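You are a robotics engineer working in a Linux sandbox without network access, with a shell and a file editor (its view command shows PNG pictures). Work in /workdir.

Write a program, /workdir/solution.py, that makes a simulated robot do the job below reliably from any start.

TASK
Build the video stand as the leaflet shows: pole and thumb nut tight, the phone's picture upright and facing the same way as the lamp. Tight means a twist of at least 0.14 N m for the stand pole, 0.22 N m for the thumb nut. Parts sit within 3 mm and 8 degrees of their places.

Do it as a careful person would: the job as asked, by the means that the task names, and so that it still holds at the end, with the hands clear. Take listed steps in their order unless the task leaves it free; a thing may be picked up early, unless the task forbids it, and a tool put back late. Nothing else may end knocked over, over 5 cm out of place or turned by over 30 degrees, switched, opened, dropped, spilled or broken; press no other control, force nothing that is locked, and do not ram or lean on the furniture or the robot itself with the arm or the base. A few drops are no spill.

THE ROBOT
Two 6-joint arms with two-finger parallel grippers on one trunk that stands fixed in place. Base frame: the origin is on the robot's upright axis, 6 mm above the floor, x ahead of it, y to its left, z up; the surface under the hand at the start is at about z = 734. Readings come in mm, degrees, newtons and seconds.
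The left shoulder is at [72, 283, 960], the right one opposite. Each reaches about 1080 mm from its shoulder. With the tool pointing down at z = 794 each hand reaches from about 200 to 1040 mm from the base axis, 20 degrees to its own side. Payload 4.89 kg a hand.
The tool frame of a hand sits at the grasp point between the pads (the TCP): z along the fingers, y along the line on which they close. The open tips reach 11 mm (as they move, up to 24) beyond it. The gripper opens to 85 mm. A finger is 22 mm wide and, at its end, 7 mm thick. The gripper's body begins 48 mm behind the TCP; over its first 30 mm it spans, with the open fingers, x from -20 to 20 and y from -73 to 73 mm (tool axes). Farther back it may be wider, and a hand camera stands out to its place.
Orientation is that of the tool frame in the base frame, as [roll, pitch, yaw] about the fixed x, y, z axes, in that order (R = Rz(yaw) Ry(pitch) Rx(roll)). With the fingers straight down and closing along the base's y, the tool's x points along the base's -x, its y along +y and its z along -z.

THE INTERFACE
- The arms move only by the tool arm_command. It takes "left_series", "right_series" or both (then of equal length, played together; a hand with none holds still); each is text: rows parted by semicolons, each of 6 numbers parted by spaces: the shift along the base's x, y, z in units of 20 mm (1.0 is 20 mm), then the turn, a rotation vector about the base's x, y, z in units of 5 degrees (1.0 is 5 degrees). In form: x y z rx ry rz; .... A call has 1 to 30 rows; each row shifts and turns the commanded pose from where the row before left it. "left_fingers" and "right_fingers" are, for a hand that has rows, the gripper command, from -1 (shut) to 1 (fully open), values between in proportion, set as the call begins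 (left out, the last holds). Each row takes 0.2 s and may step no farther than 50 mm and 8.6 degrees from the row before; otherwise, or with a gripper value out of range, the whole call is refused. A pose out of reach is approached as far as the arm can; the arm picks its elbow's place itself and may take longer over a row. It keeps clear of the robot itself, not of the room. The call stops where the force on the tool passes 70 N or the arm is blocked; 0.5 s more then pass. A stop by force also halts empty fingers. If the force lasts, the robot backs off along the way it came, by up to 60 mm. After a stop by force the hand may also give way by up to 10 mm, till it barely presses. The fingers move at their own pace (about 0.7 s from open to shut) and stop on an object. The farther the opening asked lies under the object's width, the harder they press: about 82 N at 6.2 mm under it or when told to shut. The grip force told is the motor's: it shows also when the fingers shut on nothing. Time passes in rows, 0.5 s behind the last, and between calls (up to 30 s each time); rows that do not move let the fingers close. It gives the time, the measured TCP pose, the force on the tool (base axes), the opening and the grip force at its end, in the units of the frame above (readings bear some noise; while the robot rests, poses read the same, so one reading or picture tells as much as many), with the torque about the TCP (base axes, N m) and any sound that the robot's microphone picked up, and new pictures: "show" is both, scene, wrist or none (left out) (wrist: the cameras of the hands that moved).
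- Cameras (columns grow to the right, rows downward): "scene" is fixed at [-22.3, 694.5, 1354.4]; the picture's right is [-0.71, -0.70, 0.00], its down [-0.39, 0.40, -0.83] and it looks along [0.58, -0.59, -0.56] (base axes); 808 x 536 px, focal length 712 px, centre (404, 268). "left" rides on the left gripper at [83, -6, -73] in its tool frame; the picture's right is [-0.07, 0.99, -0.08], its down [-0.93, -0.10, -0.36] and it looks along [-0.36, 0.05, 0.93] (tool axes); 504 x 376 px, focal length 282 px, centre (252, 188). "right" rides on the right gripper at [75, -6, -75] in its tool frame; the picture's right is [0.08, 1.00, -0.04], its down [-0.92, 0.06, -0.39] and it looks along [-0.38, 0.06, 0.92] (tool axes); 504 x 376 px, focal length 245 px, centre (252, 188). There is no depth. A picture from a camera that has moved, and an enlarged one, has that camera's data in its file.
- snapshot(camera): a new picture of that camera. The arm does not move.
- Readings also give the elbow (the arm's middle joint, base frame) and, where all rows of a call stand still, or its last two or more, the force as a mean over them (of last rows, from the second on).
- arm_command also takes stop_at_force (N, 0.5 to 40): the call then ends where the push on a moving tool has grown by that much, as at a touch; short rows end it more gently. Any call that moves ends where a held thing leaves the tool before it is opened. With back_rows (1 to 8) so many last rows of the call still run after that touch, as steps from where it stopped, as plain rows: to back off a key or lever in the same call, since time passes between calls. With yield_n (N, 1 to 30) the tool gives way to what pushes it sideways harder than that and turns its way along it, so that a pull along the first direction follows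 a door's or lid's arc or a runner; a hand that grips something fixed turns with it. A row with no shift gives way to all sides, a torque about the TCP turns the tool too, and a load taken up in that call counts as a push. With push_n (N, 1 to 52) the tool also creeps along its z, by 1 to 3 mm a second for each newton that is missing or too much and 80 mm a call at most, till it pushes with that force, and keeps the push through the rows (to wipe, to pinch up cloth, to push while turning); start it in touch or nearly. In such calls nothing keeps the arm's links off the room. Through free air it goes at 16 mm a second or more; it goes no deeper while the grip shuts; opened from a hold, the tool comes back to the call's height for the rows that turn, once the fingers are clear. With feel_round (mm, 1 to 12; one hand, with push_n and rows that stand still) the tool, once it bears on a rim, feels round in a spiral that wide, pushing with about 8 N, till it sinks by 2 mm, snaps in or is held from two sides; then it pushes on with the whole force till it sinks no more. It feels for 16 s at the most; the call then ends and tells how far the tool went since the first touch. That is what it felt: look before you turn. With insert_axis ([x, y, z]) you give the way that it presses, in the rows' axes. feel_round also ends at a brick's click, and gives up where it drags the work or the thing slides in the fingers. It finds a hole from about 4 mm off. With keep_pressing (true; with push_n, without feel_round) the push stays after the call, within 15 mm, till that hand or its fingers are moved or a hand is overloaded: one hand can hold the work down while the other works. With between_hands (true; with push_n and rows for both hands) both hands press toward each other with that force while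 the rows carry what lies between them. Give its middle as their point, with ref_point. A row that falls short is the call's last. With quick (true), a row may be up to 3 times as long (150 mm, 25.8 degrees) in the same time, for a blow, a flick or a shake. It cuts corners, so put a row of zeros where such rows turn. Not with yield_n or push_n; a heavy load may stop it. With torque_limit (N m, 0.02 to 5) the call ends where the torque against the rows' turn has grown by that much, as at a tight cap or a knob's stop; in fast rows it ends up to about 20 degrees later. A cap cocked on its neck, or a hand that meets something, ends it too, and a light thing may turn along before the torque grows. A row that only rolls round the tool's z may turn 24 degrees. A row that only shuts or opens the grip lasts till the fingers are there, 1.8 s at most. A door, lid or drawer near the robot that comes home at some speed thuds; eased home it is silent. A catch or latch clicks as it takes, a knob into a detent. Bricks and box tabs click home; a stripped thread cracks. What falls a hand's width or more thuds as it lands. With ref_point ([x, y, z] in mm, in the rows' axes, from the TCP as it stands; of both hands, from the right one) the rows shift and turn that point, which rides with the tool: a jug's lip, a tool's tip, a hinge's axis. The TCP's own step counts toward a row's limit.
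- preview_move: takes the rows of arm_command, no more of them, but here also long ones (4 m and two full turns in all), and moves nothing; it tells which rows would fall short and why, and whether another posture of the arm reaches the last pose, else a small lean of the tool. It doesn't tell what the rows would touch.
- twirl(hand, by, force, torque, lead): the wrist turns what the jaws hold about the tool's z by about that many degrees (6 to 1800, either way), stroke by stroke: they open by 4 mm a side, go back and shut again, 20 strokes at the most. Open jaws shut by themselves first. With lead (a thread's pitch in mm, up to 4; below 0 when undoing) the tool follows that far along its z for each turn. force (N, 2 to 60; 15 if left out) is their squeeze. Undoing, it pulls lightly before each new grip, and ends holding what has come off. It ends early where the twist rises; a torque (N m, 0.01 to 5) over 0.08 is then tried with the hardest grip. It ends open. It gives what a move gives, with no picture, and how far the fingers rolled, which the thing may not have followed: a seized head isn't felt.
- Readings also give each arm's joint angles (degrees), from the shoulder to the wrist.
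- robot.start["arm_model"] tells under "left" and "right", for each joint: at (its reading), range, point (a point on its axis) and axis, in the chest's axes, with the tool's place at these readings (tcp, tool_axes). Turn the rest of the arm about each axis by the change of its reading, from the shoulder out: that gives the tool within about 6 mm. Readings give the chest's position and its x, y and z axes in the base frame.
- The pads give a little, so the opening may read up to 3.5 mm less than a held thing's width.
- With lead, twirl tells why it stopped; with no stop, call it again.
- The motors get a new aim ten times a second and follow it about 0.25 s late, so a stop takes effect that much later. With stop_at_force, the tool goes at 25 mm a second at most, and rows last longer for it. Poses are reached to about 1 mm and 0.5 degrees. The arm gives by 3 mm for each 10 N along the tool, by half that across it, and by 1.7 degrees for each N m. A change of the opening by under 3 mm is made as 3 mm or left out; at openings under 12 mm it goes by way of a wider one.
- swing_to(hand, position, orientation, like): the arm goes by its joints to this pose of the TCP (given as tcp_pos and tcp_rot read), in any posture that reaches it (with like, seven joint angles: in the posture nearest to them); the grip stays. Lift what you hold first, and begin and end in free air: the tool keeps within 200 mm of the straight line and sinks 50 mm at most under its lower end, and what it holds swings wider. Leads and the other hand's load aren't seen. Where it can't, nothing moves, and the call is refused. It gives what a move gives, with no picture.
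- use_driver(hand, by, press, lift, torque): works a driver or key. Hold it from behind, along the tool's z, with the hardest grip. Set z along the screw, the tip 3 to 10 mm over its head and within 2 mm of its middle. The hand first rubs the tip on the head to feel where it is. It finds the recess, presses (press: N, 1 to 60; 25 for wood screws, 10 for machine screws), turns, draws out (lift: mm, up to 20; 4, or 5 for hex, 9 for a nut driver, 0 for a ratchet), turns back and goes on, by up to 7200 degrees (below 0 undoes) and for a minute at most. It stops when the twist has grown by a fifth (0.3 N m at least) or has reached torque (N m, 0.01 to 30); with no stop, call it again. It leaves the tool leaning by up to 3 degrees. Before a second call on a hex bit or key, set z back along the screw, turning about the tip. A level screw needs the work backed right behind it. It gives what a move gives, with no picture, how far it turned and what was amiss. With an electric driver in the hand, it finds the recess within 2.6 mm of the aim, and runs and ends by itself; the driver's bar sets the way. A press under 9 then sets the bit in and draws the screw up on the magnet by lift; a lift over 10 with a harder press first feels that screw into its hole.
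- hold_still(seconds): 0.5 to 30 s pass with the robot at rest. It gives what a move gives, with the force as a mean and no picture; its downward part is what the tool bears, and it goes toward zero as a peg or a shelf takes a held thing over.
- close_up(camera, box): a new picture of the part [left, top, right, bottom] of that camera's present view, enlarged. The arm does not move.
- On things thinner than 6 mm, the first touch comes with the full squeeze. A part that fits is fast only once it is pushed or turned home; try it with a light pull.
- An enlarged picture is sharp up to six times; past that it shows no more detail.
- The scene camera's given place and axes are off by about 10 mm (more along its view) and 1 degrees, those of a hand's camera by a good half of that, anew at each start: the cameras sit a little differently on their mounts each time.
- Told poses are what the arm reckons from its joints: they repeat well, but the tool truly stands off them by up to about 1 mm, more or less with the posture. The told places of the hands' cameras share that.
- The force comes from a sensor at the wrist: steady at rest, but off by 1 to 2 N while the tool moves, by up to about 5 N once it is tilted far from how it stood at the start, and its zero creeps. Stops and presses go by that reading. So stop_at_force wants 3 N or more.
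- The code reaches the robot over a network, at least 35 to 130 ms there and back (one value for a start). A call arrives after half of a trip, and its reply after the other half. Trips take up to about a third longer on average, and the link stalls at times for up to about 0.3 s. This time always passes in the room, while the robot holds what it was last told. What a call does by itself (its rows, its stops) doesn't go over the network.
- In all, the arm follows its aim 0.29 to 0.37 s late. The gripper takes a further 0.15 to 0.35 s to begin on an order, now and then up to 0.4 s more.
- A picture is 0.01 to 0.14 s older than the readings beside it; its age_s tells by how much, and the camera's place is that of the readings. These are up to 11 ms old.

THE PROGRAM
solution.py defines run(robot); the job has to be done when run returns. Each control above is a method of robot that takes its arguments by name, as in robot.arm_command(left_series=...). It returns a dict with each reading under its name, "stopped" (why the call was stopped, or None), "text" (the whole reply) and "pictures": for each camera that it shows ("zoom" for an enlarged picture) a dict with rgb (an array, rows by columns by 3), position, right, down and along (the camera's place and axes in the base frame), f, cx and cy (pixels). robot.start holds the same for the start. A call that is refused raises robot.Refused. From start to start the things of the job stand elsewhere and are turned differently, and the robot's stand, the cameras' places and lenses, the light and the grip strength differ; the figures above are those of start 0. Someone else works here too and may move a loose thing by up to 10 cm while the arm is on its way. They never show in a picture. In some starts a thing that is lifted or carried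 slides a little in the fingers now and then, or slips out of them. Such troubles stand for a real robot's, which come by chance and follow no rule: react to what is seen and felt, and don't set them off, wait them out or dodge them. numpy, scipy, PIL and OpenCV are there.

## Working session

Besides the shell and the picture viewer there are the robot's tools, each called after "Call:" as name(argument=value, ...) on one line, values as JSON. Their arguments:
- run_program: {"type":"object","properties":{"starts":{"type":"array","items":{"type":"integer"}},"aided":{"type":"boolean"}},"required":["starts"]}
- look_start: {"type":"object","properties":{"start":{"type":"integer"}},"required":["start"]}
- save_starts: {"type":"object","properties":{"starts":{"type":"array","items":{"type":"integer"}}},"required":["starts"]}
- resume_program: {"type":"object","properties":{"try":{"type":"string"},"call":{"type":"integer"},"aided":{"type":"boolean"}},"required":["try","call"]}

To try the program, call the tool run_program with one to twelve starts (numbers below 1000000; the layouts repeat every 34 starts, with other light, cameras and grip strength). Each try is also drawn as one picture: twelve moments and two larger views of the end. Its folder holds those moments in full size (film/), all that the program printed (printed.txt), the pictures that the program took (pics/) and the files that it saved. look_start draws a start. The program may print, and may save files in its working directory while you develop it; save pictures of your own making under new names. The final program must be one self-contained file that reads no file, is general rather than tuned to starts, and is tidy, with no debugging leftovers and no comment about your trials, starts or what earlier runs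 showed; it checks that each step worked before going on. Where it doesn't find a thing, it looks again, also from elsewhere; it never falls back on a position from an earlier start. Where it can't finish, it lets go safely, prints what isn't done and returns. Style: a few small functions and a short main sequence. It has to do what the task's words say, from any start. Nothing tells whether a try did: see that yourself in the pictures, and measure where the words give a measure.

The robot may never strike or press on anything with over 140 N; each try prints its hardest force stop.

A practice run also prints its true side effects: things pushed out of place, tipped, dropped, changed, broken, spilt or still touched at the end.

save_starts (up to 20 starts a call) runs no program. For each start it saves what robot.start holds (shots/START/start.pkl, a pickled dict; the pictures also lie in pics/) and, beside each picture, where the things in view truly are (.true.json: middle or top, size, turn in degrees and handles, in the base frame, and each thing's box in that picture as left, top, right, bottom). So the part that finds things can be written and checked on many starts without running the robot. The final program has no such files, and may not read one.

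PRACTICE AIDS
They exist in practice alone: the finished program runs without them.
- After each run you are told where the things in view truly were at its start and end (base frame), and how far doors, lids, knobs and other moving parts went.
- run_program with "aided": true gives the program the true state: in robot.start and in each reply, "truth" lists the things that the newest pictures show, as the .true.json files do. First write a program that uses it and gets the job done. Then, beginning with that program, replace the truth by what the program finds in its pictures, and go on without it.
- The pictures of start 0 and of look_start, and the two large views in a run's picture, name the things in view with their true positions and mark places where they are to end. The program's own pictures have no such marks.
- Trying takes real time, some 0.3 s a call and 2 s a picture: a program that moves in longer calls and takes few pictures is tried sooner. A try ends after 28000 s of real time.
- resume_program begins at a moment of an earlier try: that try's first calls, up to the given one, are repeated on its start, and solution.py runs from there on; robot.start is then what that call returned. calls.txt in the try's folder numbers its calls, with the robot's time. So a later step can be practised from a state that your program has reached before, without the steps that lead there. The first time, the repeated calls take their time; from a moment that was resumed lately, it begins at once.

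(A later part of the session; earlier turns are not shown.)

```bash
cd /workdir && cat src/e_bench.py src/f_search.py
```

```text
# ---------------------------------------------------------------- moving about and looking

TABLE_ABOUT = 734
PARKS = (330, 340, 1180), (330, 390, 1340), (640, 400, 1220)
DETOURS = (0, 0), (0, 50), (60, 0), (0, 110), (130, 0), (0, 190), (70, 140), (0, 280), (180, 180)     # back and up
CAMERA_SLANT = 25       # between a camera's axis and its tool's


def vantages(arm, target, bearings, slants, distances):
    """Tool poses from which the camera looks at the target along a bearing, slanted from the plumb line."""
    camera = arm.mount @ arm.mount_error
    for distance, slant, bearing, side in product(distances, slants, bearings, (1, -1)):
        tool = pose(turn=Z * (bearing + 90 - 90 * side)) @ pose(turn=Y * (180 + CAMERA_SLANT - side * slant))
        yield pose(target - put(tool @ camera, distance * Z)) @ tool


class Space:
    """The free room among the table, some things and, if given, the other arm."""

    def __init__(self, bench, things, other=None):
        self.bench = bench
        bodies = [(thing.shape, thing.frame) for thing in things] + ([(other.hand, other.tool)] if other else [])
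        points = np.vstack([put(frame, shape.cloud) for shape, frame in bodies])
        self.points = points[bench.height(points) > 1]
        self.tree = KDTree(self.points)
        self.balls = other.links(other.joints) if other else np.zeros((1, 3))

    def beside(self, shape, frame):
        """The least gap between a body and anything that stands on the table."""
        near = self.points[self.tree.query_ball_point(put(frame, shape.middle), shape.radius + 30)]
        return min(shape.gap(put(inv(frame), near)).min(initial=99), shape.gap(put(inv(frame), self.balls)).min() - LINK_RADIUS)

    def under(self, shape, frame):
        return self.bench.height(put(frame, shape.corners)).min()

    def round_hand(self, arm, tool):
        return min(gap(shape, tool @ frame) for shape, frame in arm.bodies for gap in (self.beside, self.under))

    def round_links(self, arm, joints):
        """The least gap round the arm's links, which also keep to the robot's front and the board's surroundings."""
        balls = arm.links(joints)
        gaps = [self.tree.query(balls, distance_upper_bound=200)[0], self.bench.height(balls),
                norm(balls[:, None] - self.balls, axis=2).min(1) - LINK_RADIUS,
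                np.maximum(norm(balls[:, :2], axis=1) - 110, balls[:, 2] - arm.chest[2, 3] - 60)]
        if self.bench.board.pose is not None:
            local = put(inv(self.bench.board.pose), balls)
            gaps += [BOARD_HALF[0] + 380 - np.abs(local[:, 0]), BOARD_HALF[1] + 350 - local[:, 1]]
        return np.min(gaps) - LINK_RADIUS


class Bench:
    """The robot and what it knows of the things before it."""

    def __init__(self, robot):
        self.robot = robot
        self.arms = [Arm(robot, "left"), Arm(robot, "right")]
        self.board, self.leaflet, self.parts = Thing("work board", BOARD), Thing("leaflet", LEAFLET), kit()

    def other(self, arm):
        return self.arms[arm is self.arms[0]]

    def things(self, *but):
        """The things whose places are known."""
        return [thing for thing in (self.board, self.leaflet, *self.parts) if thing.pose is not None and thing not in but]

    def stand(self, first):
        """All that is built so far, beginning with this part of it."""
        return [first] + [part for part in self.parts if part.fitted and part is not first]

    def height(self, points):
        """How high each point is over the board or the table."""
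        if self.board.pose is None:
            return points[..., 2] - TABLE_ABOUT - BOARD_TOP
        local = put(inv(self.board.frame), points)
        return (local[..., 2] - BOARD_TOP * (np.abs(local[..., :2]) < BOARD_HALF - 0.5).all(-1)) * self.board.size

    def ground(self, points):
        """The places on the board or the table right under the points."""
        return points - self.height(points)[..., None] * Z

    def route(self, arm, goal, other=None):
        """Poses that take the hand to the goal, round whatever is in the way, or None."""
        end = arm.solve(goal)
        if end is None:
            return None
        space = Space(self, self.things(arm.load), other)
        ends = [(tool, space.round_hand(arm, tool)) for tool in (arm.aim, goal)]
        if ends[1][1] < 2 or space.round_links(arm, end) < 15:
            return None

        def free(stations):
            return all(space.round_hand(arm, tool) >= min(25, *(
                room - 2 + max(0, norm((tool - at)[:3, 3]) - 80) / 5 for at, room in ends))
                for a, b in pairwise(stations) for tool in line(a, b, 25))

        def ways_out(tool, joints):
            outs = [pose(Z * up) @ tool @ pose(-Z * back) for back, up in DETOURS]
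            return [(rank, out, arm.solve(out, joints) if rank else joints) for rank, out in enumerate(outs) if free([tool, out])]
        for (_, rise, first), (_, sink, last) in sorted(product(ways_out(arm.aim, arm.joints), ways_out(goal, end)),
                                                        key=lambda pair: pair[0][0] + pair[1][0]):
            if first is not None and last is not None:
                swing = np.linspace(first, last, int(np.abs(last - first).max() / 3) + 2)
                stations = [rise, *(arm.forward(joints)[0] for joints in swing[1:-1]), sink]
                if all(space.round_links(arm, joints) > 15 for joints in swing[:0:-3]) and free(stations):
                    return line(arm.aim, rise) + in_rows(stations) + line(sink, goal)
        return None

    def travel(self, arm, goals):
        """Takes the hand to the first of the goals that it can get to; an idle arm makes way for it."""
        other = self.other(arm)
        for goal in goals:
            route = self.route(arm, goal, other)
            if not route and not other.busy and self.route(arm, goal):
                route = first_of(self.park(other, [place]) and self.route(arm, goal, other) for place in PARKS)
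            if route:
                arm.follow(route)
                self.settle()
                if arm.near(goal):
                    return True
                arm.barred.append(goal)
        return False

    def go(self, arm, goal):
        if not self.travel(arm, [goal]):
            self.get_clear(arm)
            if not self.travel(arm, [goal]):
                arm.barred.append(goal)
                raise Setback(f"the {arm.side} hand found no way to its goal")

    def get_clear(self, arm):
        """Feels its way up into free air, sideways first if something is above the hand or its load."""
        space = Space(self, self.things(arm.load), self.other(arm))

        def way(shift):
            return [pose(shift) @ arm.aim, pose(shift + 100 * Z) @ arm.aim]

        def worth(shift):
            rooms = [space.round_hand(arm, tool) for a, b in pairwise([arm.aim, *way(shift)]) for tool in line(a, b, 15)]
            return min(15, *rooms) + np.clip(rooms, 0, 25).mean() / 10 - norm(shift) / 100
        shifts = [put(pose(turn=Z * bearing), X * length) for length in (50, 100, 160) for bearing in range(0, 360, 30)]
        for tool in way(max([0 * X, *shifts], key=worth)):
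            if arm.move(tool, step=5, stop_at_force=6):
                break

    def set_fingers(self, arm, opening):
        """Sets the empty hand's opening, rising first where it lacks the room."""
        if abs(opening - arm.opening) > 2:
            if Space(self, self.things(), self.other(arm)).beside(hand_shape(opening), arm.tool) < 2:
                self.park(arm)
            arm.fingers(opening)

    def park(self, arm, places=PARKS):
        route = first_of(self.route(arm, pose(np.multiply(place, (1, arm.sign, 1)), Y * 180), self.other(arm)) for place in places)
        if route and not arm.near(route[-1]):
            arm.follow(route + route[-1:])
        return bool(route)

    def settle(self):
        reply = self.robot.hold_still(seconds=0.5)
        for arm in self.arms:
            arm.read(reply)

    def picture(self, arm, centre, half):
        corners = np.r_[centre - half, centre + half].clip(0, np.tile(PICTURE, 2))
        return self.robot.close_up(camera=arm.side, box=corners.tolist())["pictures"]["zoom"]

    def wide_view(self, arm, distance):
        """All that the camera sees, in four enlarged tiles."""
        tiles = [[self.picture(arm, PICTURE * (x, y) / 4, PICTURE / 4) for y in (1, 3)] for x in (1, 3)]
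        image = joined(*(joined(upper["rgb"], lower["rgb"]).swapaxes(0, 1) for upper, lower in tiles)).swapaxes(0, 1)
        if arm.white is None:
            arm.white = colour_cast(image)
        return View(arm, tiles[0][0], image, distance, [(each.hand, each.tool) for each in self.arms])

    def close_view(self, arm, target, span):
        """An enlarged picture of so many mm round the target."""
        local = put(inv(arm.tool @ arm.mount @ arm.mount_error), target)
        half = np.clip(span / local[2] * arm.focal / PICTURE[1], 1 / 6, 1) * PICTURE / 2
        picture = self.picture(arm, np.clip(local[:2] / local[2] * arm.focal + PICTURE / 2, half, PICTURE - half), half)
        return View(arm, picture, picture["rgb"], local[2], [(each.hand, each.tool) for each in self.arms])


# ---------------------------------------------------------------- finding things

LIKELY = 0.25       # the least likeness at which a thing counts as seen
WORK_AREA = (-480, -220), (480, 290)
ROUNDS = (8, 6, 4, 3, 2, 1.5)


def find_board(bench):
    """A first pose of the board, from the beige that both cameras see from high up."""
    xs, ys = np.mgrid[100:1000:3, -600:600:3]
    plane = np.dstack([xs, ys, np.full(xs.shape, TABLE_ABOUT + BOARD_TOP)])
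    views = []
    for arm in bench.arms:
        bench.travel(arm, vantages(arm, np.array([580, 180 * arm.sign, TABLE_ABOUT]), (0,), (5, 15), (560, 500, 450)))
        views.append(bench.wide_view(arm, 500))
    beige = sum(view.sample(BEIGE, view.project(plane)).astype(int) for view in views) > 0
    labels = ndimage.label(ndimage.binary_opening(beige, iterations=3))[0]
    sizes = np.bincount(labels[labels > 0])
    centre, sides, yaw = cv2.minAreaRect(plane[sizes[labels] > sizes.max() / 5][:, :2].astype(np.float32))
    yaw = (yaw + 90 * (sides[0] < sides[1])) % 180 - 180
    bench.board.pose, bench.board.size = pose((*centre, TABLE_ABOUT), Z * yaw), max(sides) / 2 / BOARD_HALF[0]
    return views


def sweep(bench, bearings):
    """Wide views of each half of the board and the table round it."""
    views = []
    for arm in bench.arms:
        bench.park(bench.other(arm))
        target, distance = put(bench.board.pose, np.array([-200 * arm.sign, 15, 0])), 1.5 * arm.focal
        for bearing in np.multiply(bearings, -arm.sign) + heading(bench.board.pose) + 90:
            if bench.travel(arm, vantages(arm, target, (bearing,), (27, 18, 9), (distance, distance + 50))):
                views.append(bench.wide_view(arm, distance))
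    return views


def calibrate(bench, views):
    """Finds the board, the size of the set and how the cameras truly sit on the hands."""
    outline = replace(bench.board, kind=BOARD_OUTLINE)
    fit([[outline]], views, [], (30, 24, 18, 12, 8), calibrate=True)
    bench.board = replace(outline, kind=BOARD)
    fit([[bench.board]], views, [], (8, 6, 6, 4, 4, 3, 2, 1.5), calibrate=True)
    for part in bench.parts:
        part.size = bench.board.size


def grid_over(bench, low, high):
    """Points over a stretch of the table, given by two corners in the board's frame."""
    points = np.moveaxis(np.mgrid[low[0]:high[0]:3, low[1]:high[1]:3, 0:1], 0, -1)
    return bench.ground(put(bench.board.pose, points)) + np.arange(3, 72, 3)[:, None] * Z


def settled(bench, guess, views):
    """The guess fitted to the pictures, in its tilt unless another is clearly better, with its likeness."""
    free, others = replace(guess), bench.things()
    return best_first([(fit([[guess]], views, others, ROUNDS, level=[guess])[0], guess),
                       (fit([[free]], views, others, ROUNDS[:3] + ROUNDS)[0] - 0.04, free)])[0]


def match(bench, thing, blob, views):
    """The thing as it fits best in the blob, with its likeness."""
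    middle = blob.mean(0)
    views = [view for view in views if view.shows(middle[None], [])[0]]
    views = sorted(views, key=lambda view: norm(view.eye - middle) / view.focal)[:5]
    places = thinned(np.unique(bench.ground(blob).round(), axis=0), 500)
    ranked = best_first(guess for tilt in thing.kind.rests for guess in guesses(thing, tilt, views, places))
    fitted = [settled(bench, guess, views) for score, guess in ranked[:4] if score > 0]

    def afloat(guess):
        return ramp(abs(bench.height(put(guess.frame, guess.shape.corners)).min()), 4, 10)
    return best_first([(score * (1 - 0.3 * afloat(guess)), guess) for score, guess in fitted] + [(0, thing)])[0]


def search(bench, wanted, views, grid):
    """Gives a pose to each missing one of the wanted things that the views show, from the largest to the smallest."""
    wanted = [thing for thing in wanted if thing.pose is None]
    chosen = {colour: coloured(colour, views, grid) for colour in {thing.shape.colours[0] for thing in wanted}}
    for thing in sorted(wanted, key=lambda thing: -thing.shape.radius):
        colour, length = thing.shape.colours[0], np.ptp(thing.shape.hulls[0].points, axis=0).max()
        large = [blob for blob in blobs(colour, views, grid, chosen[colour], bench.things())
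                 if norm(np.ptp(blob, axis=0)) > 0.45 * length]
        score, best = best_first([match(bench, thing, blob, views) for blob in large[:5]] + [(0, thing)])[0]
        if score > LIKELY:
            thing.pose = best.pose


def survey(bench):
    """Finds the board, the leaflet and the parts, looking again from elsewhere while any is missing."""
    views = find_board(bench) + sweep(bench, (0, 90, 180, -90))
    calibrate(bench, views)
    for bearings in (), (45, -45), (135, -135):
        views += sweep(bench, bearings) if bearings else []
        search(bench, [bench.leaflet], views, grid_over(bench, (-100, 170), (300, 380)))
        search(bench, bench.parts, views, grid_over(bench, *WORK_AREA))
        if all(thing.pose is not None for thing in (bench.leaflet, *bench.parts)):
            break
    fit([[thing] for thing in bench.things(bench.leaflet)], views, bench.things(), (3, 2, 1.5), True, level=bench.parts)


def go_and_see(bench, arm, points, eyes, slants, distance):
    """Takes the hand's camera to where it sees most of the points, from another side than those eyes do."""
    middle, other = points.mean(0), bench.other(arm)
    bodies = [(thing.shape, thing.frame) for thing in bench.things()
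              if thing.shape.gap(put(inv(thing.frame), points)).max() > 1] + [(other.hand, other.tool)]

    def good(tool):
        eye = (tool @ arm.mount)[:3, 3]
        return (all(45 < angle_between(eye - middle, taken - middle) < 140 for taken in eyes)
                and in_sight(points, eye, bodies).mean() > 0.55)
    bearings = np.multiply((-45, -15, -75, 15, -105, 45, -135, 90, 135, 180), arm.sign)
    bench.set_fingers(arm, OPEN)
    return bench.travel(arm, filter(good, vantages(arm, middle, bearings, slants, (distance, distance + 90))))


def close_views(bench, thing):
    """Two enlarged views of the thing from different sides, by the nearer hand if it can."""
    views, points, radius = [], put(thing.frame, thinned(thing.shape.cloud, 60)), thing.shape.radius
    for arm in sorted(bench.arms, key=lambda arm: -arm.sign * thing.middle[1]):
        while len(views) < 2 and not arm.busy and go_and_see(
                bench, arm, points, [view.eye for view in views], (50, 30), 170 + radius):
            views.append(bench.close_view(arm, thing.middle, 2 * radius + 40))
    return views


def flipped(thing, turn):
    return replace(thing, pose=turned(thing.pose, thing.pose[:3, :3] @ turn, thing.middle))


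def phone_marks(bench, phone, views):
    """The share of spots on the phone's faces that bear out its pose.

    Its picture has a warm sky over dark hills, and its green back has two lenses in an upper corner.
    """
    votes = []
    for view, x, y, z in product(views, (-52, -36, 36, 52), (-4.3, 4.3), (13.6, 50.4)):
        point, front, top = put(phone.frame, np.array([[x, y, z]])), y < 0, z > 32
        facing = unit(view.eye - point[0]) @ phone.pose[:3, 1] * np.sign(y) > 0.2
        if facing and view.shows(point, bench.things(bench.parts[-1]))[0]:
            column, row = view.project(point)[0].round().astype(int)
            red, green, _ = view.blurred(0.8)[row, column] + 20.0
            votes.append((view.colours[GREEN, row, column] < 0.5) == (front or (top and x < 0)))
            votes += [(red > 1.12 * green) == top] * front
    return sum(votes) / (len(votes) + 1)


def sight(bench, thing):
    """Measures the thing's pose from near by and gives the views; where it isn't there, its place is forgotten."""
    views = close_views(bench, thing)
    score, best = best_first(settled(bench, flipped(thing, turn), views) for turn in (0 * Z, *thing.kind.twins))[0]
    if thing.kind is PHONE:
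        best = max((flipped(best, axis * 180) for axis in (0 * Z, Z, X, Y)), key=lambda way: phone_marks(bench, way, views))
    thing.pose = best.pose if score > LIKELY else None
    return views


def locate(bench, thing):
    """Sights the thing; where it is no longer in its place, searches for it from ever new sides."""
    for attempt in range(4):
        if thing.pose is None:
            search(bench, [thing], sweep(bench, np.array([0, 100, -100]) + 30 * attempt), grid_over(bench, *WORK_AREA))
        if thing.pose is not None:
            views = sight(bench, thing)
            if thing.pose is not None:
                return views
    raise Setback(f"the {thing.name} is nowhere to be seen")


def locate_bar(bench, bar):
    """Measures the stand's place and turn by its bar; tells whether that is still about where it was."""
    views, axle = close_views(bench, bar), bar.pose[:3, 3]
    spin = max(range(-80, 81, 2), key=lambda spin: sum(
        view.agreement(replace(bar, pose=turned(bar.pose, Z * spin, axle)), axle[None], axle) for view in views) - abs(spin) / 20)
    for part in bench.stand(bar):
        part.pose = turned(part.pose, Z * spin, axle)
    return fit([bench.stand(bar)], views, bench.things(), ROUNDS, level=[bar])[0] > LIKELY


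def locate_stand(bench):
    """Measures where the foot is by now, with all that is fitted to it."""
    foot, pole, bar, *_ = bench.parts
    if bar.fitted and locate_bar(bench, bar):
        return
    locate(bench, foot)
    for part in bench.stand(foot)[:0:-1]:
        part.pose = pose((pole.seats()[0] - pole.pose)[:3, 3]) @ part.pose
    if bar.fitted:
        locate_bar(bench, bar)
```

```bash
cd /workdir && cat src/g_plan.py src/h_handle.py src/i_main.py
```

```text
# ---------------------------------------------------------------- choosing a grip

APPROACH = 35       # the straight last stretch to a grip, and the first one away from it
MEETING = 500, 0, 1060      # where one hand passes a part to the other


@dataclass
class Plan:
    arm: Arm
    hold: np.ndarray        # the part's pose in the tool frame
    target: np.ndarray      # the pose that the part is to get
    width: float
    squeeze: float
    cost: float

    @property
    def opening(self):
        return wide_enough(self.width)


def wide_enough(width):
    return min(round(width) + 10, OPEN)


def lean(tool):
    return angle_between(tool[:3, 2], -Z)


def holds(part, target, most_lean):
    """The ways to hold the part both as it lies and at the target, as (cost, grip, hold); the plainest first."""
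    found = []
    for rank, grip in enumerate(part.kind.grips):
        for yaw, flip, pitch, depth in product(grip.yaws, (-90, 90), range(0, 360, 15), grip.depths):
            tool = (pose(np.multiply(grip.point, part.size), X * grip.roll) @ pose(turn=Z * (yaw + flip))
                    @ pose(turn=Y * pitch) @ pose(Z * (depth * part.size - tip_reach(grip.width * part.size))))
            taking, leaving = lean(part.pose @ tool), lean(target @ tool)
            if taking < 70 and leaving < most_lean:
                cost = (taking / 30) ** 2 + (leaving / 30) ** 2 + leaving / 30 + 0.5 * rank + 0.7 * grip.depths.index(depth)
                found.append((cost + 4 * abs((part.pose @ tool)[2, 1]), grip, inv(tool)))
    return sorted(found, key=lambda item: item[0])


def strain(space, arm, hand, tool, lift):
    """The cost of working at this pose: it grows as the room shrinks and the arm twists, and is infinite where it can't."""
    stations = [tool, tool @ pose(-Z * APPROACH / 2), tool @ pose(-Z * APPROACH), pose(Z * lift) @ tool]
    room = space.beside(hand, tool) if space.under(hand, tool) > 0.8 else 0
    joints = arm.solve(tool) if room > 1 else None
    if joints is None or space.round_links(arm, joints) < 18:
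        return np.inf
    room = min(room, *(space.beside(hand, station) for station in stations[1:]))
    if room < 1 or any(arm.solve(station, joints) is None for station in stations[2:]):
        return np.inf
    return 12 / min(room, 12) - 1 + (joints[6] / 150) ** 4 + ((joints[5] - 90) / 60) ** 4 + ramp(-arm.sign * tool[1, 3], -100, 300)


def plans(bench, part, targets, most_lean, start=None):
    """The ways for one hand to take the part from the start to one of the targets, all tilted alike; the best first."""
    space, found, known = Space(bench, bench.things(part)), [], {}
    part = part if start is None else replace(part, pose=start)

    def cost_at(arm, width, tool):
        key = arm.side, width, tuple((tool * (30, 30, 30, 1)).round().ravel())
        if key not in known:
            known[key] = strain(space, arm, hand_shape(round(width), wide_enough(width)), tool, part.kind.depth + 15)
        return known[key]
    for plain, grip, hold in holds(part, targets[0], most_lean):
        while found and found[0].cost <= plain:
            yield found.pop(0)
        width = grip.width * part.size
        if hand_shape(round(width) + 4).gap(put(hold, part.shape.cloud * part.size)).min() < 0:
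            continue
        for arm, target in product(bench.arms, targets):
            cost = plain + cost_at(arm, width, part.pose @ inv(hold))
            if cost < np.inf:
                cost += cost_at(arm, width, target @ inv(hold))
            if cost < np.inf:
                found.append(Plan(arm, hold, target, width, grip.squeeze, cost + norm(turn_between(part.pose, target)) / 900))
        found.sort(key=lambda plan: plan.cost)
    yield from found


def direct_plan(bench, part, seats, start=None):
    """The best way to take the part straight to a seat, or None; what has a thread is held along its axis."""
    return next(plans(bench, part, seats, 3 if part.kind.torque else 50, start), None)


def free_places(bench, part, attitude):
    """Poses for the part, tilted as given, at a few roomy places on the board."""
    places = put(bench.board.frame, np.mgrid[-280:281:20, -100:101:20, BOARD_TOP:BOARD_TOP + 1].reshape(3, -1).T)
    room = KDTree(Space(bench, bench.things()).points[:, :2]).query(places[:, :2])[0] - part.shape.radius
    worth = room.clip(max=50) - norm(places[:, :2] - (540, part.middle[1] / 2), axis=1) / 12
    chosen = []
    for place in places[np.argsort(-worth)]:
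        if len(chosen) < 3 and all(norm(place - other) > 80 for other in chosen):
            chosen.append(place)
    corners = put(attitude, part.shape.corners * part.size)
    underside = np.r_[corners[:, :2].mean(0), corners[:, 2].min()]
    return [pose(place, Z * turn) @ pose(-underside) @ attitude for place in chosen for turn in range(0, 360, 45)]


def staging_plan(bench, part, seats, attitude):
    """A way to set the part down, tilted as given, where it can then be taken straight to a seat, or None."""
    ways = islice(plans(bench, part, free_places(bench, part, attitude), 70), 60)
    firsts = {id(plan.target): plan for plan in reversed(list(ways))}
    return next((plan for plan in sorted(firsts.values(), key=lambda plan: plan.cost)[:6]
                 if direct_plan(bench, part, seats, plan.target)), None)


def share_part(first, second):
    """Whether two hands can hold the part together, and either can come or go meanwhile."""
    a, b = (hand_shape(round(plan.width), plan.opening) for plan in (first, second))
    between = first.hold @ inv(second.hold)
    return first.arm is not second.arm and between[2, 2] < 0.3 and all(
        a.gap(put(pose(Z * leaving) @ between @ pose(-Z * coming), b.cloud)).min() > 4
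        for leaving, coming in [(0, 0), (APPROACH, 0), (0, APPROACH)])


def relay_plans(bench, part, seats):
    """A way for one hand to hold the part out, and one for the other to take it from there to a seat, or None."""
    takings = islice(plans(bench, part, [part.pose], 50), 40)
    leavings = [plan for seat in seats[:2] for plan in islice(plans(bench, part, [seat], 3 if part.kind.torque else 20, seat), 20)]
    space = Space(bench, bench.things(part))
    for first, second in sorted(product(takings, leavings), key=lambda pair: pair[0].cost + pair[1].cost):
        if share_part(first, second):
            a, b = first.hold[2, :3], second.hold[2, :3]
            even = Rotation.align_vectors([Y * first.arm.sign, -Z], [b - a, a + b + 1e-3])[0].as_rotvec(degrees=True)
            for roll in 0, -25, 25:
                meeting = pose(MEETING, Y * roll) @ pose(turn=even) @ pose(-part.shape.middle)
                if all(strain(space, plan.arm, hand_shape(plan.opening), meeting @ inv(plan.hold), 0) < 6 for plan in (first, second)):
                    return replace(first, target=meeting), second
    return None


def roomiest(bench, bar):
    """The bar's seats that leave the most room over the loose parts, with its front towards the robot if it may be."""
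    loose = [KDTree(put(thing.frame, thing.shape.cloud)[:, :2]) for thing in bench.things(bench.board, bar) if not thing.fitted]
    outline = np.r_[bar.shape.cloud, CRADLE.shape.cloud + (*BAR_SOCKETS[2], 0)][::9] * bar.size

    def crowding(seat):
        gaps = np.array([tree.query(put(seat, outline)[:, :2])[0].min() for tree in loose])
        return (ramp(gaps, 60, 0) ** 2).sum() + norm(turn_between(seat, bench.board.pose)) / 300
    return sorted(bar.seats(), key=crowding)[:2]
# ---------------------------------------------------------------- handling the parts

HOVER = 26          # how far over its seat's rim a part is measured; it may have slid down in the fingers
TOUCH = 4           # the force at which a lowered part counts as resting
SNUG = 0.1          # the twist, in N m, that tells that a thread is run down
STROKE = -90, 150   # the wrist's angles between which it screws


def let_go(arm, distance=APPROACH):
    arm.load = None
    arm.fingers(wide_enough(arm.opening))
    arm.move(arm.aim @ pose(-Z * distance), step=10)


def close_on(part, plan):
    arm = plan.arm
    arm.fingers(plan.width - plan.squeeze)
    if not max(plan.width - 4.5, 1) < arm.opening < plan.width + 2:
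        let_go(arm)
        raise Setback(f"the fingers missed the {part.name}")
    arm.take(part, plan.hold)


def grasp(bench, part, plan):
    arm, tool = plan.arm, part.pose @ inv(plan.hold)
    bench.set_fingers(arm, plan.opening)
    bench.go(arm, tool @ pose(-Z * APPROACH))
    seen, view = replace(part), bench.close_view(arm, part.middle, 2 * part.shape.radius + 30)
    score, = fit([[seen]], [view], bench.things(), (3, 2, 1.5), level=[seen])
    if score < 0.7 * LIKELY or norm(view.project(seen.middle) - view.project(part.middle)) * view.grain > 4:
        raise Setback(f"the {part.name} is no longer where it was")
    arm.reach(tool @ pose(-Z * (APPROACH - 6)))
    arm.move(arm.aim @ pose(Z * (APPROACH - 6)), stop_at_force=8)
    if not arm.near(tool):
        arm.move(tool @ pose(-Z * APPROACH))
        raise Setback(f"the fingers met something beside the {part.name}")
    close_on(part, plan)


def pick_up(bench, part, plan):
    bench.park(bench.other(plan.arm))
    grasp(bench, part, plan)
    way_out = part.pose[:3, 2] if part.pose[2, 2] > 0.98 else Z
    plan.arm.move(pose(way_out * max(25, part.kind.depth + 8)) @ plan.arm.aim, step=5, stop_at_force=8)


def hover(bench, arm, target, depth):
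    """Brings the held part over the target, and the other hand's camera to where it sees it from another side."""
    part = arm.load
    bench.go(arm, pose(Z * (depth + HOVER)) @ target @ inv(arm.hold))
    low = part.shape.cloud[(part.shape.cloud[:, 2] < 11) & (np.abs(part.shape.cloud[:, 0]) < 40)]
    go_and_see(bench, bench.other(arm), put(part.frame, thinned(low, 60)), [arm.eye], (68, 55), 270)


def measure(bench, arm, *groups):
    """Measures how the part sits in the hand, and the groups of things under it, with both hands' cameras."""
    part, others = arm.load, bench.things()
    views = [bench.close_view(each, part.pose[:3, 3] - HOVER / 2 * Z, 1.2 * part.shape.radius + 75) for each in bench.arms]
    downhill = unit(arm.tool[:3, 1] * arm.tool[2, 1] - Z)
    slid = {slide: replace(part, pose=pose(downhill * slide) @ part.pose) for slide in range(0, 25, 6)}
    seen = slid[max(slid, key=lambda slide: fit([[slid[slide]]], views, others, ROUNDS[1:])[0] - slide / 500)]
    if min(fit([[seen], *groups], views, others, ROUNDS[1:] + (1, 1), level=bench.parts)) < 0.7 * LIKELY:
        raise Setback(f"the {part.name} and its place don't look as they should")
    part.pose, arm.hold = seen.pose, inv(arm.tool) @ seen.pose


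def lower(arm, target, depth):
    """Lowers the held part straight onto the target; gives how far above that it came to rest."""
    above = pose(Z * (depth + 4)) @ target @ inv(arm.hold)
    arm.reach(above, step=5, stop_at_force=2 * TOUCH)
    if arm.near(above):
        arm.move(pose(-Z * (depth + 7)) @ arm.aim, step=1.5, stop_at_force=TOUCH)
    return (arm.load.pose - target)[2, 3]


def set_down(bench, arm, target):
    part = arm.load
    hover(bench, arm, target, 10)
    with suppress(Setback):
        measure(bench, arm)
    lower(arm, target, 10)
    let_go(arm)
    part.pose = target


def hand_over(bench, part, first, second):
    pick_up(bench, part, first)
    bench.go(first.arm, first.target @ inv(first.hold))
    bench.set_fingers(second.arm, second.opening)
    bench.go(second.arm, part.pose @ inv(second.hold) @ pose(-Z * 2 * APPROACH))
    measure(bench, first.arm)
    grasp(bench, part, second)
    let_go(first.arm, 2 * APPROACH)


def twist(arm):
    """Turns the held part clockwise about its axis for one stroke; tells whether the twist rose and stopped it."""
    start, axle = arm.aim, (arm.aim @ arm.hold)[:3, 3]
    angles = np.arange(8, max(STROKE[1] - arm.roll, 10), 8)[:30]
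    stopped = arm.follow([turned(start, -Z * angle, axle) for angle in angles], torque_limit=SNUG, push_n=6)
    arm.ease()
    return stopped


def tighten(arm, moment, push):
    """Turns on degree by degree, pressing so that the foot stays put, till the wrist feels that moment.

    Gives the last moment felt before the fingers had slid so far down that they might rub on something else.
    """
    lowest, felt = arm.tool[2, 3] - 3.5, arm.moment[2]
    for _ in range(20):
        arm.follow([arm.aim @ pose(turn=Z)] * 2, push_n=push)
        if arm.tool[2, 3] < lowest or (felt := arm.moment[2]) > moment:
            break
    arm.ease()
    return felt


def take_new_grip(part, plan, seat):
    """Opens, rolls the wrist back and grips again; gives the moment that the wrist reads while it is free."""
    arm, arm.load = plan.arm, None
    arm.fingers(plan.opening)
    arm.follow([arm.aim @ pose(turn=Z * angle) for angle in np.linspace(0, STROKE[0] - arm.roll, 13)])
    arm.move(pose(seat[:3, 3] + Z, Z * heading(arm.aim @ plan.hold)) @ inv(plan.hold))
    slack = arm.moment[2]
    close_on(part, plan)
    return slack


def screw_tight(bench, part, plan, seat):
    """Runs the held part down its thread, tightens it and lets go; tells whether it got tight."""
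    arm, torque, felt, slack, push = plan.arm, part.kind.torque, 0, 0, 16
    bench.park(bench.other(arm))
    for grip in range(24):
        if grip:
            slack = take_new_grip(part, plan, seat)
        if felt < 0.7 * SNUG:
            felt = SNUG if twist(arm) or grip > 13 else 0
        else:
            felt, push = tighten(arm, slack + torque, push) - slack, min(push + 3, 30)
        if felt > torque:
            break
    let_go(arm)
    return felt > torque


def insert(bench, arm, plan):
    """Puts the held part into its seat, or onto its thread, and gives that seat.

    Where the part lands on the rim, it is measured again and tried a little to the sides.
    """
    part, depth = arm.load, arm.load.kind.depth * arm.load.size
    on_parent = inv(part.parent.pose) @ plan.target
    for nudge in 0 * X, 0 * X, 1.3 * X, -1.3 * X, 1.3 * Y, -1.3 * Y:
        hover(bench, arm, part.parent.pose @ on_parent, depth)
        measure(bench, arm, bench.stand(part.parent))
        seat = part.parent.pose @ on_parent @ pose(nudge)
        short = lower(arm, seat, depth)
        if short < (depth - 1 if part.kind.torque else 2.5):
            return seat
        arm.move(pose(Z * (depth + HOVER - short)) @ arm.aim, step=8)
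    raise Setback(f"the {part.name} did not go in")


def sits(bench, part, views=None):
    """Whether the views, or else those of the hands as they stand, show the part in a seat; if so, it is fitted."""
    views = views or [bench.close_view(arm, part.middle, 2 * part.shape.radius + 40) for arm in bench.arms]
    score, _ = fit([[part], bench.stand(part.parent)], views, bench.things(), ROUNDS[2:] + (1,), level=[part.parent])
    seat = min(part.seats(), key=lambda seat: norm(turn_between(seat, part.pose)))
    if score > 0.7 * LIKELY and alike(part.pose, seat, 2.5, 30) and angle_between(part.pose[:3, 2], Z) < 6:
        part.pose, part.fitted = seat if part.kind is BAR else part.seats()[0], True
    return part.fitted
# ---------------------------------------------------------------- the job

def rearrange(bench, part, seats):
    """Lays the part down so that it can be taken better; if it can't be taken at all, moves its nearest neighbour."""
    attitudes = pose(turn=X * 90) if part.pose[2, 2] < -0.8 else np.eye(4), part.pose
    plan = first_of(staging_plan(bench, part, seats, attitude) for attitude in attitudes)
    loose = [thing for thing in bench.parts if not thing.fitted and thing.pose is not None]
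    for thing in sorted(loose, key=lambda thing: thing.shape.gap(put(inv(thing.frame), part.middle[None]))[0] + (thing is not part) * 99)[:3]:
        if thing is not part:
            locate(bench, thing)
        plan = plan or next(plans(bench, thing, free_places(bench, thing, thing.pose), 70), None)
        if plan:
            pick_up(bench, thing, plan)
            return set_down(bench, plan.arm, plan.target)
    raise Setback(f"no grip on the {part.name} is within reach")


def fetch(bench, part):
    """Gets the part into a hand so that it can be fitted, and gives that plan; or only lays it better and gives None."""
    seats = roomiest(bench, part) if part.kind is BAR else part.seats()
    if plan := direct_plan(bench, part, seats):
        pick_up(bench, part, plan)
        return plan
    if (part.kind.symmetry > 90 or part.pose[2, 2] < -0.5) and (relay := relay_plans(bench, part, seats)):
        hand_over(bench, part, *relay)
        return relay[1]
    return rearrange(bench, part, seats)


def put_aside(bench):
    """Lays down what the hands still hold, upright or as it lay."""
    for arm in filter(lambda arm: arm.busy, bench.arms):
        part, space = arm.load, Space(bench, bench.things(arm.load))
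        targets = free_places(bench, part, np.eye(4)) + free_places(bench, part, arm.source)
        set_down(bench, arm, min(targets, key=lambda target: lean(target @ inv(arm.hold)) / 10 + strain(
            space, arm, arm.hand, target @ inv(arm.hold), 25)))


def fit_part(bench, part):
    """One try at fitting the part, from wherever it is. What is on its thread already is never lifted."""
    put_aside(bench)
    views, seat = locate(bench, part), part.seats()[0]
    offset = min((part.middle - replace(part, pose=seat).middle for seat in part.seats()), key=norm)
    over_seat = norm(offset * (1, 1, 0.4)) < 4.5
    if over_seat and part.kind.torque:
        part.pose = pose(offset) @ seat
        if not (plan := direct_plan(bench, part, [seat])):
            raise Setback(f"no grip on the {part.name} is within reach")
        grasp(bench, part, plan)
    elif over_seat and sits(bench, part, views):
        return
    elif plan := fetch(bench, part):
        seat = insert(bench, plan.arm, plan)
    else:
        return
    if not part.kind.torque:
        let_go(plan.arm)
        sits(bench, part)
    elif screw_tight(bench, part, plan, seat):
        locate_stand(bench)
        part.pose = part.seats()[0]
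        sits(bench, part, close_views(bench, part))
    if not part.fitted:
        raise Setback(f"the {part.name} is not fast in its place")


def install(bench, part):
    part.fitted = False
    for arm in bench.arms:
        arm.barred.clear()
    for _ in range(8):
        try:
            fit_part(bench, part)
        except (Setback, bench.robot.Refused) as setback:
            print(f"Trying again: {setback}.")
            with suppress(Setback):
                put_aside(bench)
            locate_stand(bench)
        if part.fitted:
            return print(f"The {part.name} is in its place.")
    raise Setback(f"the {part.name} could not be fitted")


def run(robot):
    bench = Bench(robot)
    topmost = [part for part in bench.parts if not part.kind.torque and all(other.parent is not part for other in bench.parts)]
    try:
        survey(bench)
        locate_stand(bench)
        for part in bench.parts[1:] + topmost:
            install(bench, part)
        print("The video stand is built.")
    except (Setback, robot.Refused) as trouble:
        print(f"Stopped: {trouble}. Not fitted:", ", ".join(part.name for part in bench.parts if not part.fitted))
        with suppress(Setback):
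            put_aside(bench)
    for arm in 2 * bench.arms:
        bench.park(arm)
```

```bash
cd /workdir && cat dev/hooks.py dev/trace.py dev/main_x.py dev/off.py; cat tools/lg.sh tools/ed.py; ls dev tools; df -h /workdir | tail -1; free -m
```

```text
# ================================================================ dev hooks
import time, pickle, os, sys, json
np.set_printoptions(precision=1, suppress=True, linewidth=220)
T0 = time.time()
def log(*a): print(f"[{time.time()-T0:5.0f}|{time.process_time():4.0f}|c{Spy.n}]", *a, flush=True)
class Spy:
    n = 0; truth = {}; last = None
    def __init__(s, robot):
        s._r = robot; s.Refused = robot.Refused; s.start = dict(robot.start); s.note(robot.start)
    def note(s, r):
        ts = r.get('truth') or []
        for name in {t['name'] for t in ts}:
            new = [t for t in ts if t['name'] == name]
            if name == 'riser' and len(new) == 1:
                old = Spy.truth.get(name, [])
                old = sorted(old, key=lambda t: -norm(np.subtract(t['centre'], new[0]['centre'])))[:1]
                new += [t for t in old if norm(np.subtract(t['centre'], new[0]['centre'])) > 15]
            Spy.truth[name] = new
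    def __getattr__(s, name):
        def call(**kw):
            r = getattr(s._r, name)(**kw); Spy.n += 1; s.note(r); Spy.last = r if 'left_moment' in r else Spy.last
            if name not in ('close_up', 'snapshot'):
                extra = [l for l in r['text'].split('\n') if l and not l.startswith(('t:', 'left_', 'right_', 'chest', 'left joints allow', 'right joints allow', 'truth')) and 'stops so far' not in l]
                extra = [l.replace('the force on the tool changed by as much as was asked', 'touch').replace("; the commanded pose now lies on the row's line, as far along as the tool got", '') for l in extra]
                if extra and not (len(extra) == 1 and extra[0].endswith('touch')): log('   <', name, [k for k in kw if 'series' not in k], ' | '.join(extra)[:400])
            return r
        return call
def pack(views):
    return [dict(side=v.arm.side, told=v.told, focal=v.focal, centre=v.centre, grain=v.grain, white=v.arm.white, mount_error=v.arm.mount_error,
                 png=cv2.imencode('.png', v.image)[1], hands=[(OPENING.get(id(s), 85), f) for s, f in v.hands]) for v in views]
OPENING = {}
_hand_shape = hand_shape
def hand_shape(*o):
    s = _hand_shape(*o); OPENING[id(s)] = o[0]; return s
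def slim(start):
    st = dict(start); st['pictures'] = {k: dict(v, rgb=None) for k, v in start['pictures'].items()}; return st
def overlay(view, things, others=(), zoom=1, colour=(0, 255, 255)):
    im = cv2.resize(view.image[..., ::-1], None, fx=zoom, fy=zoom, interpolation=cv2.INTER_CUBIC)
    for t in things:
        if t.pose is None or not view.covers(t): continue
        pts = put(t.frame, t.shape.seen_edges(put(inv(t.frame), view.eye), 900)[0])
        pts = pts[view.shows(pts, [o for o in others if o.name != t.name])]
        for u in ((view.project(pts) + .5) * zoom - .5).round().astype(int): im[u[1], u[0]] = colour
    return im
def true_of(thing, truth=None):
    name = 'riser' if 'riser' in thing.name else {'leaflet': 'video stand leaflet', 'work board': 'beige work board'}.get(thing.name, thing.name)
    ts = (truth or Spy.truth).get(name)
    return min(ts, key=lambda t: norm(t['centre'] - thing.middle)) if ts else None
def error_of(thing, truth=None):
    t = true_of(thing, truth)
    if t is None: return None
    d = thing.middle - t['centre']; sym = thing.kind.symmetry; tilt = angle_between(thing.pose[:3, 2], Z)
    dy = 0 if sym == ROUND or t.get('tilt', 0) > 10 else (heading(thing.pose) - t['yaw'] + sym / 2) % sym - sym / 2
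    return np.r_[d, dy, tilt - t.get('tilt', 0)]
def save_state(bench, tag):
    d = dict(call=Spy.n, start=slim(bench.robot.start), things=[(t.pose, t.size, t.fitted) for t in (bench.board, bench.leaflet, *bench.parts)],
             arms=[dict({k: v for k, v in vars(a).items() if k not in ('robot', 'load')}, load=a.load and bench.parts.index(a.load)) for a in bench.arms])
    pickle.dump(d, open(f'state_{tag}.pkl', 'wb')); log('STATE', tag)
def load_state(robot, path):
    d = pickle.load(open(path, 'rb')); robot.start = d['start']; bench = Bench(robot); Spy.n = d['call']
    for t, v in zip((bench.board, bench.leaflet, *bench.parts), d['things']): t.pose, t.size, t.fitted = v
    for a, v in zip(bench.arms, d['arms']): vars(a).update(v); a.load = None if v['load'] is None else bench.parts[v['load']]
    return bench
def report(bench, *things):
    bench.robot.snapshot(camera='scene')
    for t in things: log('   err', t.name, error_of(t), 'tilt %.1f' % angle_between(t.pose[:3, 2], Z), (true_of(t) or {}).get('foot_top_z'))
def feel(arm, tag, goal=None):
    r = Spy.last; h = arm.side
    log(tag, 'd', (arm.tool - goal)[:3, 3] if goal is not None else arm.tool[:3, 3], 'F', r[h + '_wrist_force'], 'M', r[h + '_moment'], 'open', r[h + '_opening'], r[h + '_grip_force'])
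_fit = fit; SHOT = [0]
def fit(groups, views, others, reaches, *a, **k):
    before = [g[0].pose.copy() for g in groups]; r = _fit(groups, views, others, reaches, *a, **k); who = sys._getframe(1).f_code.co_name
    if who not in ('settled', 'calibrate', 'survey', '<module>') and views and os.environ.get('OFFLINE') is None:
        log('   fit', who, *[f"{g[0].name} {s:.2f} moved {(g[0].pose - b)[:3, 3]} {turn_between(b, g[0].pose)}" for g, s, b in zip(groups, r, before)])
        things = [t for g in groups for t in g]
        cv2.imwrite(f'ov_{Spy.n:04d}_{who}.jpg', np.hstack([overlay(v, things, others, 1.5) for v in views]), [1, 92])
        pickle.dump(dict(views=pack(views), things=[(t.name, t.pose, t.size) for t in things], others=[(t.name, t.pose, t.size) for t in others]), open(f'fit_{Spy.n:04d}_{who}.pkl', 'wb'))
    return r
def truly(bench, *things):
    bench.robot.snapshot(camera='scene')
    log('   TRUE', *[f"{t.name[-6:]} {u['centre']} y{u.get('yaw')} t{u.get('tilt')} {u.get('foot_top_z', u.get('top_z'))};" for t in things for u in [true_of(t)] if u])
import traceback
BENCH = []; TIGHT = []
def traced(name, before=None, after=None):
    f = globals()[name]
    def g(*a, **k):
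        if before: before(*a, **k)
        r = f(*a, **k)
        if after: after(r, *a, **k)
        return r
    globals()[name] = g
def short(part): return part.name.replace(' ', '_').replace("'", '')
def aided(): return bool(Spy.truth)
traced('survey', lambda b: BENCH.append(b), lambda r, b: (log('surveyed; missing', [p.name for p in b.parts if p.pose is None], 'k %.3f' % b.board.size), save_state(b, 'survey')))
traced('install', lambda b, p: (log('=====', p.name), save_state(b, short(p) + '_again' * p.fitted)))
traced('grasp', lambda b, p, plan: (log('grasp', p.name, plan.arm.side, 'cost %.1f w %.1f lean %.0f/%.0f' % (plan.cost, plan.width, lean(p.pose @ inv(plan.hold)), lean(plan.target @ inv(plan.hold))), 'err', error_of(p) if aided() else '')),
       lambda r, b, p, plan: feel(plan.arm, '   held', p.pose @ inv(plan.hold)))
traced('lower', None, lambda r, arm, target, depth: feel(arm, '   lowered %.1f' % r, target @ inv(arm.hold)))
def _tw(r, arm, **o):
    if r: feel(arm, '   twist stopped roll %.0f' % arm.roll, arm.load.seats()[0] @ inv(arm.hold))
traced('twist', None, _tw)
def _ti(r, arm, *a):
    b = BENCH[0]; feel(arm, '   tighten %.2f' % r, arm.load.seats()[0] @ inv(arm.hold))
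    if aided(): truly(b, *b.parts[:4]); TIGHT.append([(true_of(b.parts[i]) or {}).get('yaw') for i in (0, 1, 3)])
traced('tighten', None, _ti)
traced('set_down', lambda b, arm, t: log('set_down', arm.load.name, t[:3, 3], 'tilt %.0f' % angle_between(t[:3, 2], Z)))
traced('hand_over', lambda b, p, *a: log('hand_over', p.name))
traced('sweep', lambda b, bearings: log('sweep', bearings))
traced('sight', None, lambda r, b, t: log('   sight', t.name, len(r), 'views', 'LOST' if t.pose is None else error_of(t) if aided() else t.middle))
def verdict(b):
    for c in ('scene', 'left', 'right'): b.robot.snapshot(camera=c)
    T = {p.name: true_of(p) if p.pose is not None else None for p in b.parts}; out = []; bad = []
    def frame(p):
        t = T[p.name]; sym = p.kind.symmetry; own = heading(p.pose)
        yaw = own if sym == ROUND else own + (t['yaw'] - own + sym / 2) % sym - sym / 2 if p.kind is not LAMP else t['yaw'] - 90 * round((t['yaw'] - own) / 90)
        return pose(t['centre'], Z * yaw) @ pose(-p.shape.middle * p.size)
    for p in b.parts[1:]:
        if not T[p.name] or not T[p.parent.name]: bad.append(p.name + '?'); continue
        d = put(inv(frame(p.parent)), frame(p)[:3, 3]) - np.multiply(p.seat, p.size); tilt = T[p.name].get('tilt') or 0
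        out += ['%s %.1f/%d' % (p.name[-5:], norm(d), tilt)] * bool(norm(d) > 1.9 or tilt > 2)
        if norm(d) > 2.6 or tilt > 6: bad.append(p.name)
    for p in b.parts[8], b.parts[13]:
        if T[p.name] and T['cross bar']:
            d = (T[p.name]['yaw'] - T['cross bar']['yaw'] + 180) % 360 - 180; out.append('yaw %d' % d)
            if abs(d) > 5: bad.append(p.name + ' yaw')
    out.append('turns %s' % [T[n] and T[n].get('yaw') for n in ('stand foot', 'stand pole', 'thumb nut')] + ' were %s' % TIGHT[-1:])
    log('VERDICT', 'OK' if not bad else f'BAD {bad}', '|', ' '.join(out))
def guarded(body, robot):
    try: body(robot)
    except Exception: traceback.print_exc(file=sys.stdout); EVENTS.insert(0, 'CRASH')
    print(' ' * 2000)
    if BENCH and aided(): verdict(BENCH[0])
    print('EVENTS', ' '.join(EVENTS)[:600])
_print = print; EVENTS = []
def print(*a, **k):
    if a and str(a[0]).startswith(('Trying', 'Stopped')): EVENTS.append(f'c{Spy.n} ' + a[0].replace('Trying again: ', ''))
    _print(*a, **k)
_run = run
def run(robot): guarded(_run, Spy(robot))
def resume_with(robot, path):
    global Bench, survey
    robot = Spy(robot); b = load_state(robot, path); BENCH.append(b)
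    _install = install; Bench = lambda r: b; survey = lambda b: None
    done = [p for p in b.parts if p.fitted]; globals()['install'] = lambda b, p: done.remove(p) if p in done else _install(b, p)
    if b.parts[1].fitted:
        _ls = locate_stand
        def once(b): globals()['locate_stand'] = _ls
        globals()['locate_stand'] = once
    guarded(_run, robot)
_follow = Arm.follow
def follow(arm, poses, opening=None, **o):
    r = _follow(arm, poses, opening, **o)
    if 'push_n' in o or (opening is not None and opening < 5):
        b = BENCH[0]; feel(arm, '      %s roll %.1f tilt %s' % (o.get('push_n', 'shut'), arm.roll, np.degrees(arm.tool[:2, 2])))
        b.robot.snapshot(camera=arm.side); log('         ', [(true_of(b.parts[i]) or {}).get('yaw') for i in (0, 1, 3)], true_of(b.parts[3])['centre'], true_of(b.parts[0]).get('tilt'))
    return r
Arm.follow = follow
_i = install
def install(b, p):
    if p.kind is RISER: raise Setback('enough')
    _i(b, p)
def run(robot): resume_with(robot, '/workdir/runs/023_start2/state_thumb_nut.pkl')
import os; os.environ["OFFLINE"]="1"
import sys,glob; sys.path[:0]=['/workdir/dev','/workdir/tools']
import core
from core import *
from mont import mont
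from types import SimpleNamespace as NS
def unpack(b,packed):
    out=[]
    for p in packed:
        arm=b.arms[p['side']=='right']; arm.white=np.ones(3); arm.mount_error=p['mount_error']
        t=p['told']
        v=View(arm,dict(right=t[:3,0],down=t[:3,1],along=t[:3,2],position=t[:3,3],f=p['focal'],cx=p['centre'][0]+.5,cy=p['centre'][1]+.5),cv2.imdecode(p['png'],1),p['grain']*p['focal'],[(hand_shape(o),f) for o,f in p['hands']])
        out.append(v)
    return out
def survey_of(s):
    f=sorted(glob.glob(f'/workdir/runs/*_start{s}/survey.pkl'))[-1]
    d=pickle.load(open(f,'rb')); b=Bench(NS(start=d['start'])); b.board.pose,b.board.size=d['board']
    return b,unpack(b,d['views']),d['truth']
def calibrated(s):
    b,views,truth=survey_of(s); calibrate(b,views); return b,views,truth
HAVE=sorted({int(f.split('start')[1].split('/')[0]) for f in glob.glob('/workdir/runs/01[1-9]_*/survey.pkl')+glob.glob('/workdir/runs/0[2-9]?_*/survey.pkl')+glob.glob('/workdir/runs/[1-9]??_*/survey.pkl')})
def crops(b,views,p,n=5,r=40,zoom=3):
    out=[]
    for v in sorted([v for v in views if v.shows(p[None],[])[0]],key=lambda v:norm(v.eye-p)/v.focal)[:n]:
        im=overlay(v,b.things(),b.things(),zoom); u=v.project(p)*zoom
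        out.append(cv2.getRectSubPix(im,(2*r*zoom,2*r*zoom),(float(u[0]),float(u[1]))))
    return out+[np.zeros((8,8,3),np.uint8)]*(n-len(out))
#!/bin/bash
# lg.sh run from to : log lines between two call numbers
awk -v a=$2 -v b=$3 '{ if (match($0,/\|c[0-9]+\]/)) c=substr($0,RSTART+2,RLENGTH-3)+0; if (c>=a && c<=b && $0 !~ /STATE/ && NF) print }' /workdir/runs/$1/printed.txt | sed 's/^\[ *[0-9]*| *[0-9]*|/[/; s/  */ /g' | cut -c1-${4:-190}
def sub(p,*pairs):
    s=open(p).read()
    for a,b in pairs:
        assert a in s,(p,a); s=s.replace(a,b)
    open(p,'w').write(s)
def between(p,a,b,new):
    s=open(p).read(); i=s.index(a); j=s.index(b,i) if b else len(s)
    open(p,'w').write(s[:i]+new+s[j:])
dev:
base0.py
board.py
board2.py
cal0.py
core.py
dims.pkl
dims.py
exp.py
exp_common.py
fake.py
geo0.py
hooks.py
main_survey.py
main_x.py
off.py
par.sh
rec
t1.py
t2.py
t3.py
t3.sh
t4.py
t5.py
t6.py
t7.py
trace.py

tools:
ed.py
grid.py
leaf.py
lg.sh
mont.py
room.py
show.py
truth.py
/dev/vda        252G  3.3G   78G   4% /
               total        used        free      shared  buff/cache   available
Mem:            3984         291        3714          13         204        3692
Swap:              0           0           0
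```

```bash
cd /workdir; ls runs | tail -30 | tr '\n' ' '; grep -l twirl runs/*/calls.txt
```

```text
011_start10 011_start16 011_start2 011_start21 011_start24 011_start3 011_start33 011_start4 011_start8 011_start9 012_start10 013_start10 014_start10 015_start10 016_start10 017_start10 018_start16 018_start3 019_start3 020_start16 020_start3 021_start16 022_start16 023_start0 023_start1 023_start2 023_start4 023_start8 023_start9 024_start2 runs/008_start8/calls.txt
runs/013_start10/calls.txt
runs/014_start10/calls.txt
runs/015_start10/calls.txt
runs/016_start10/calls.txt
runs/017_start10/calls.txt
```

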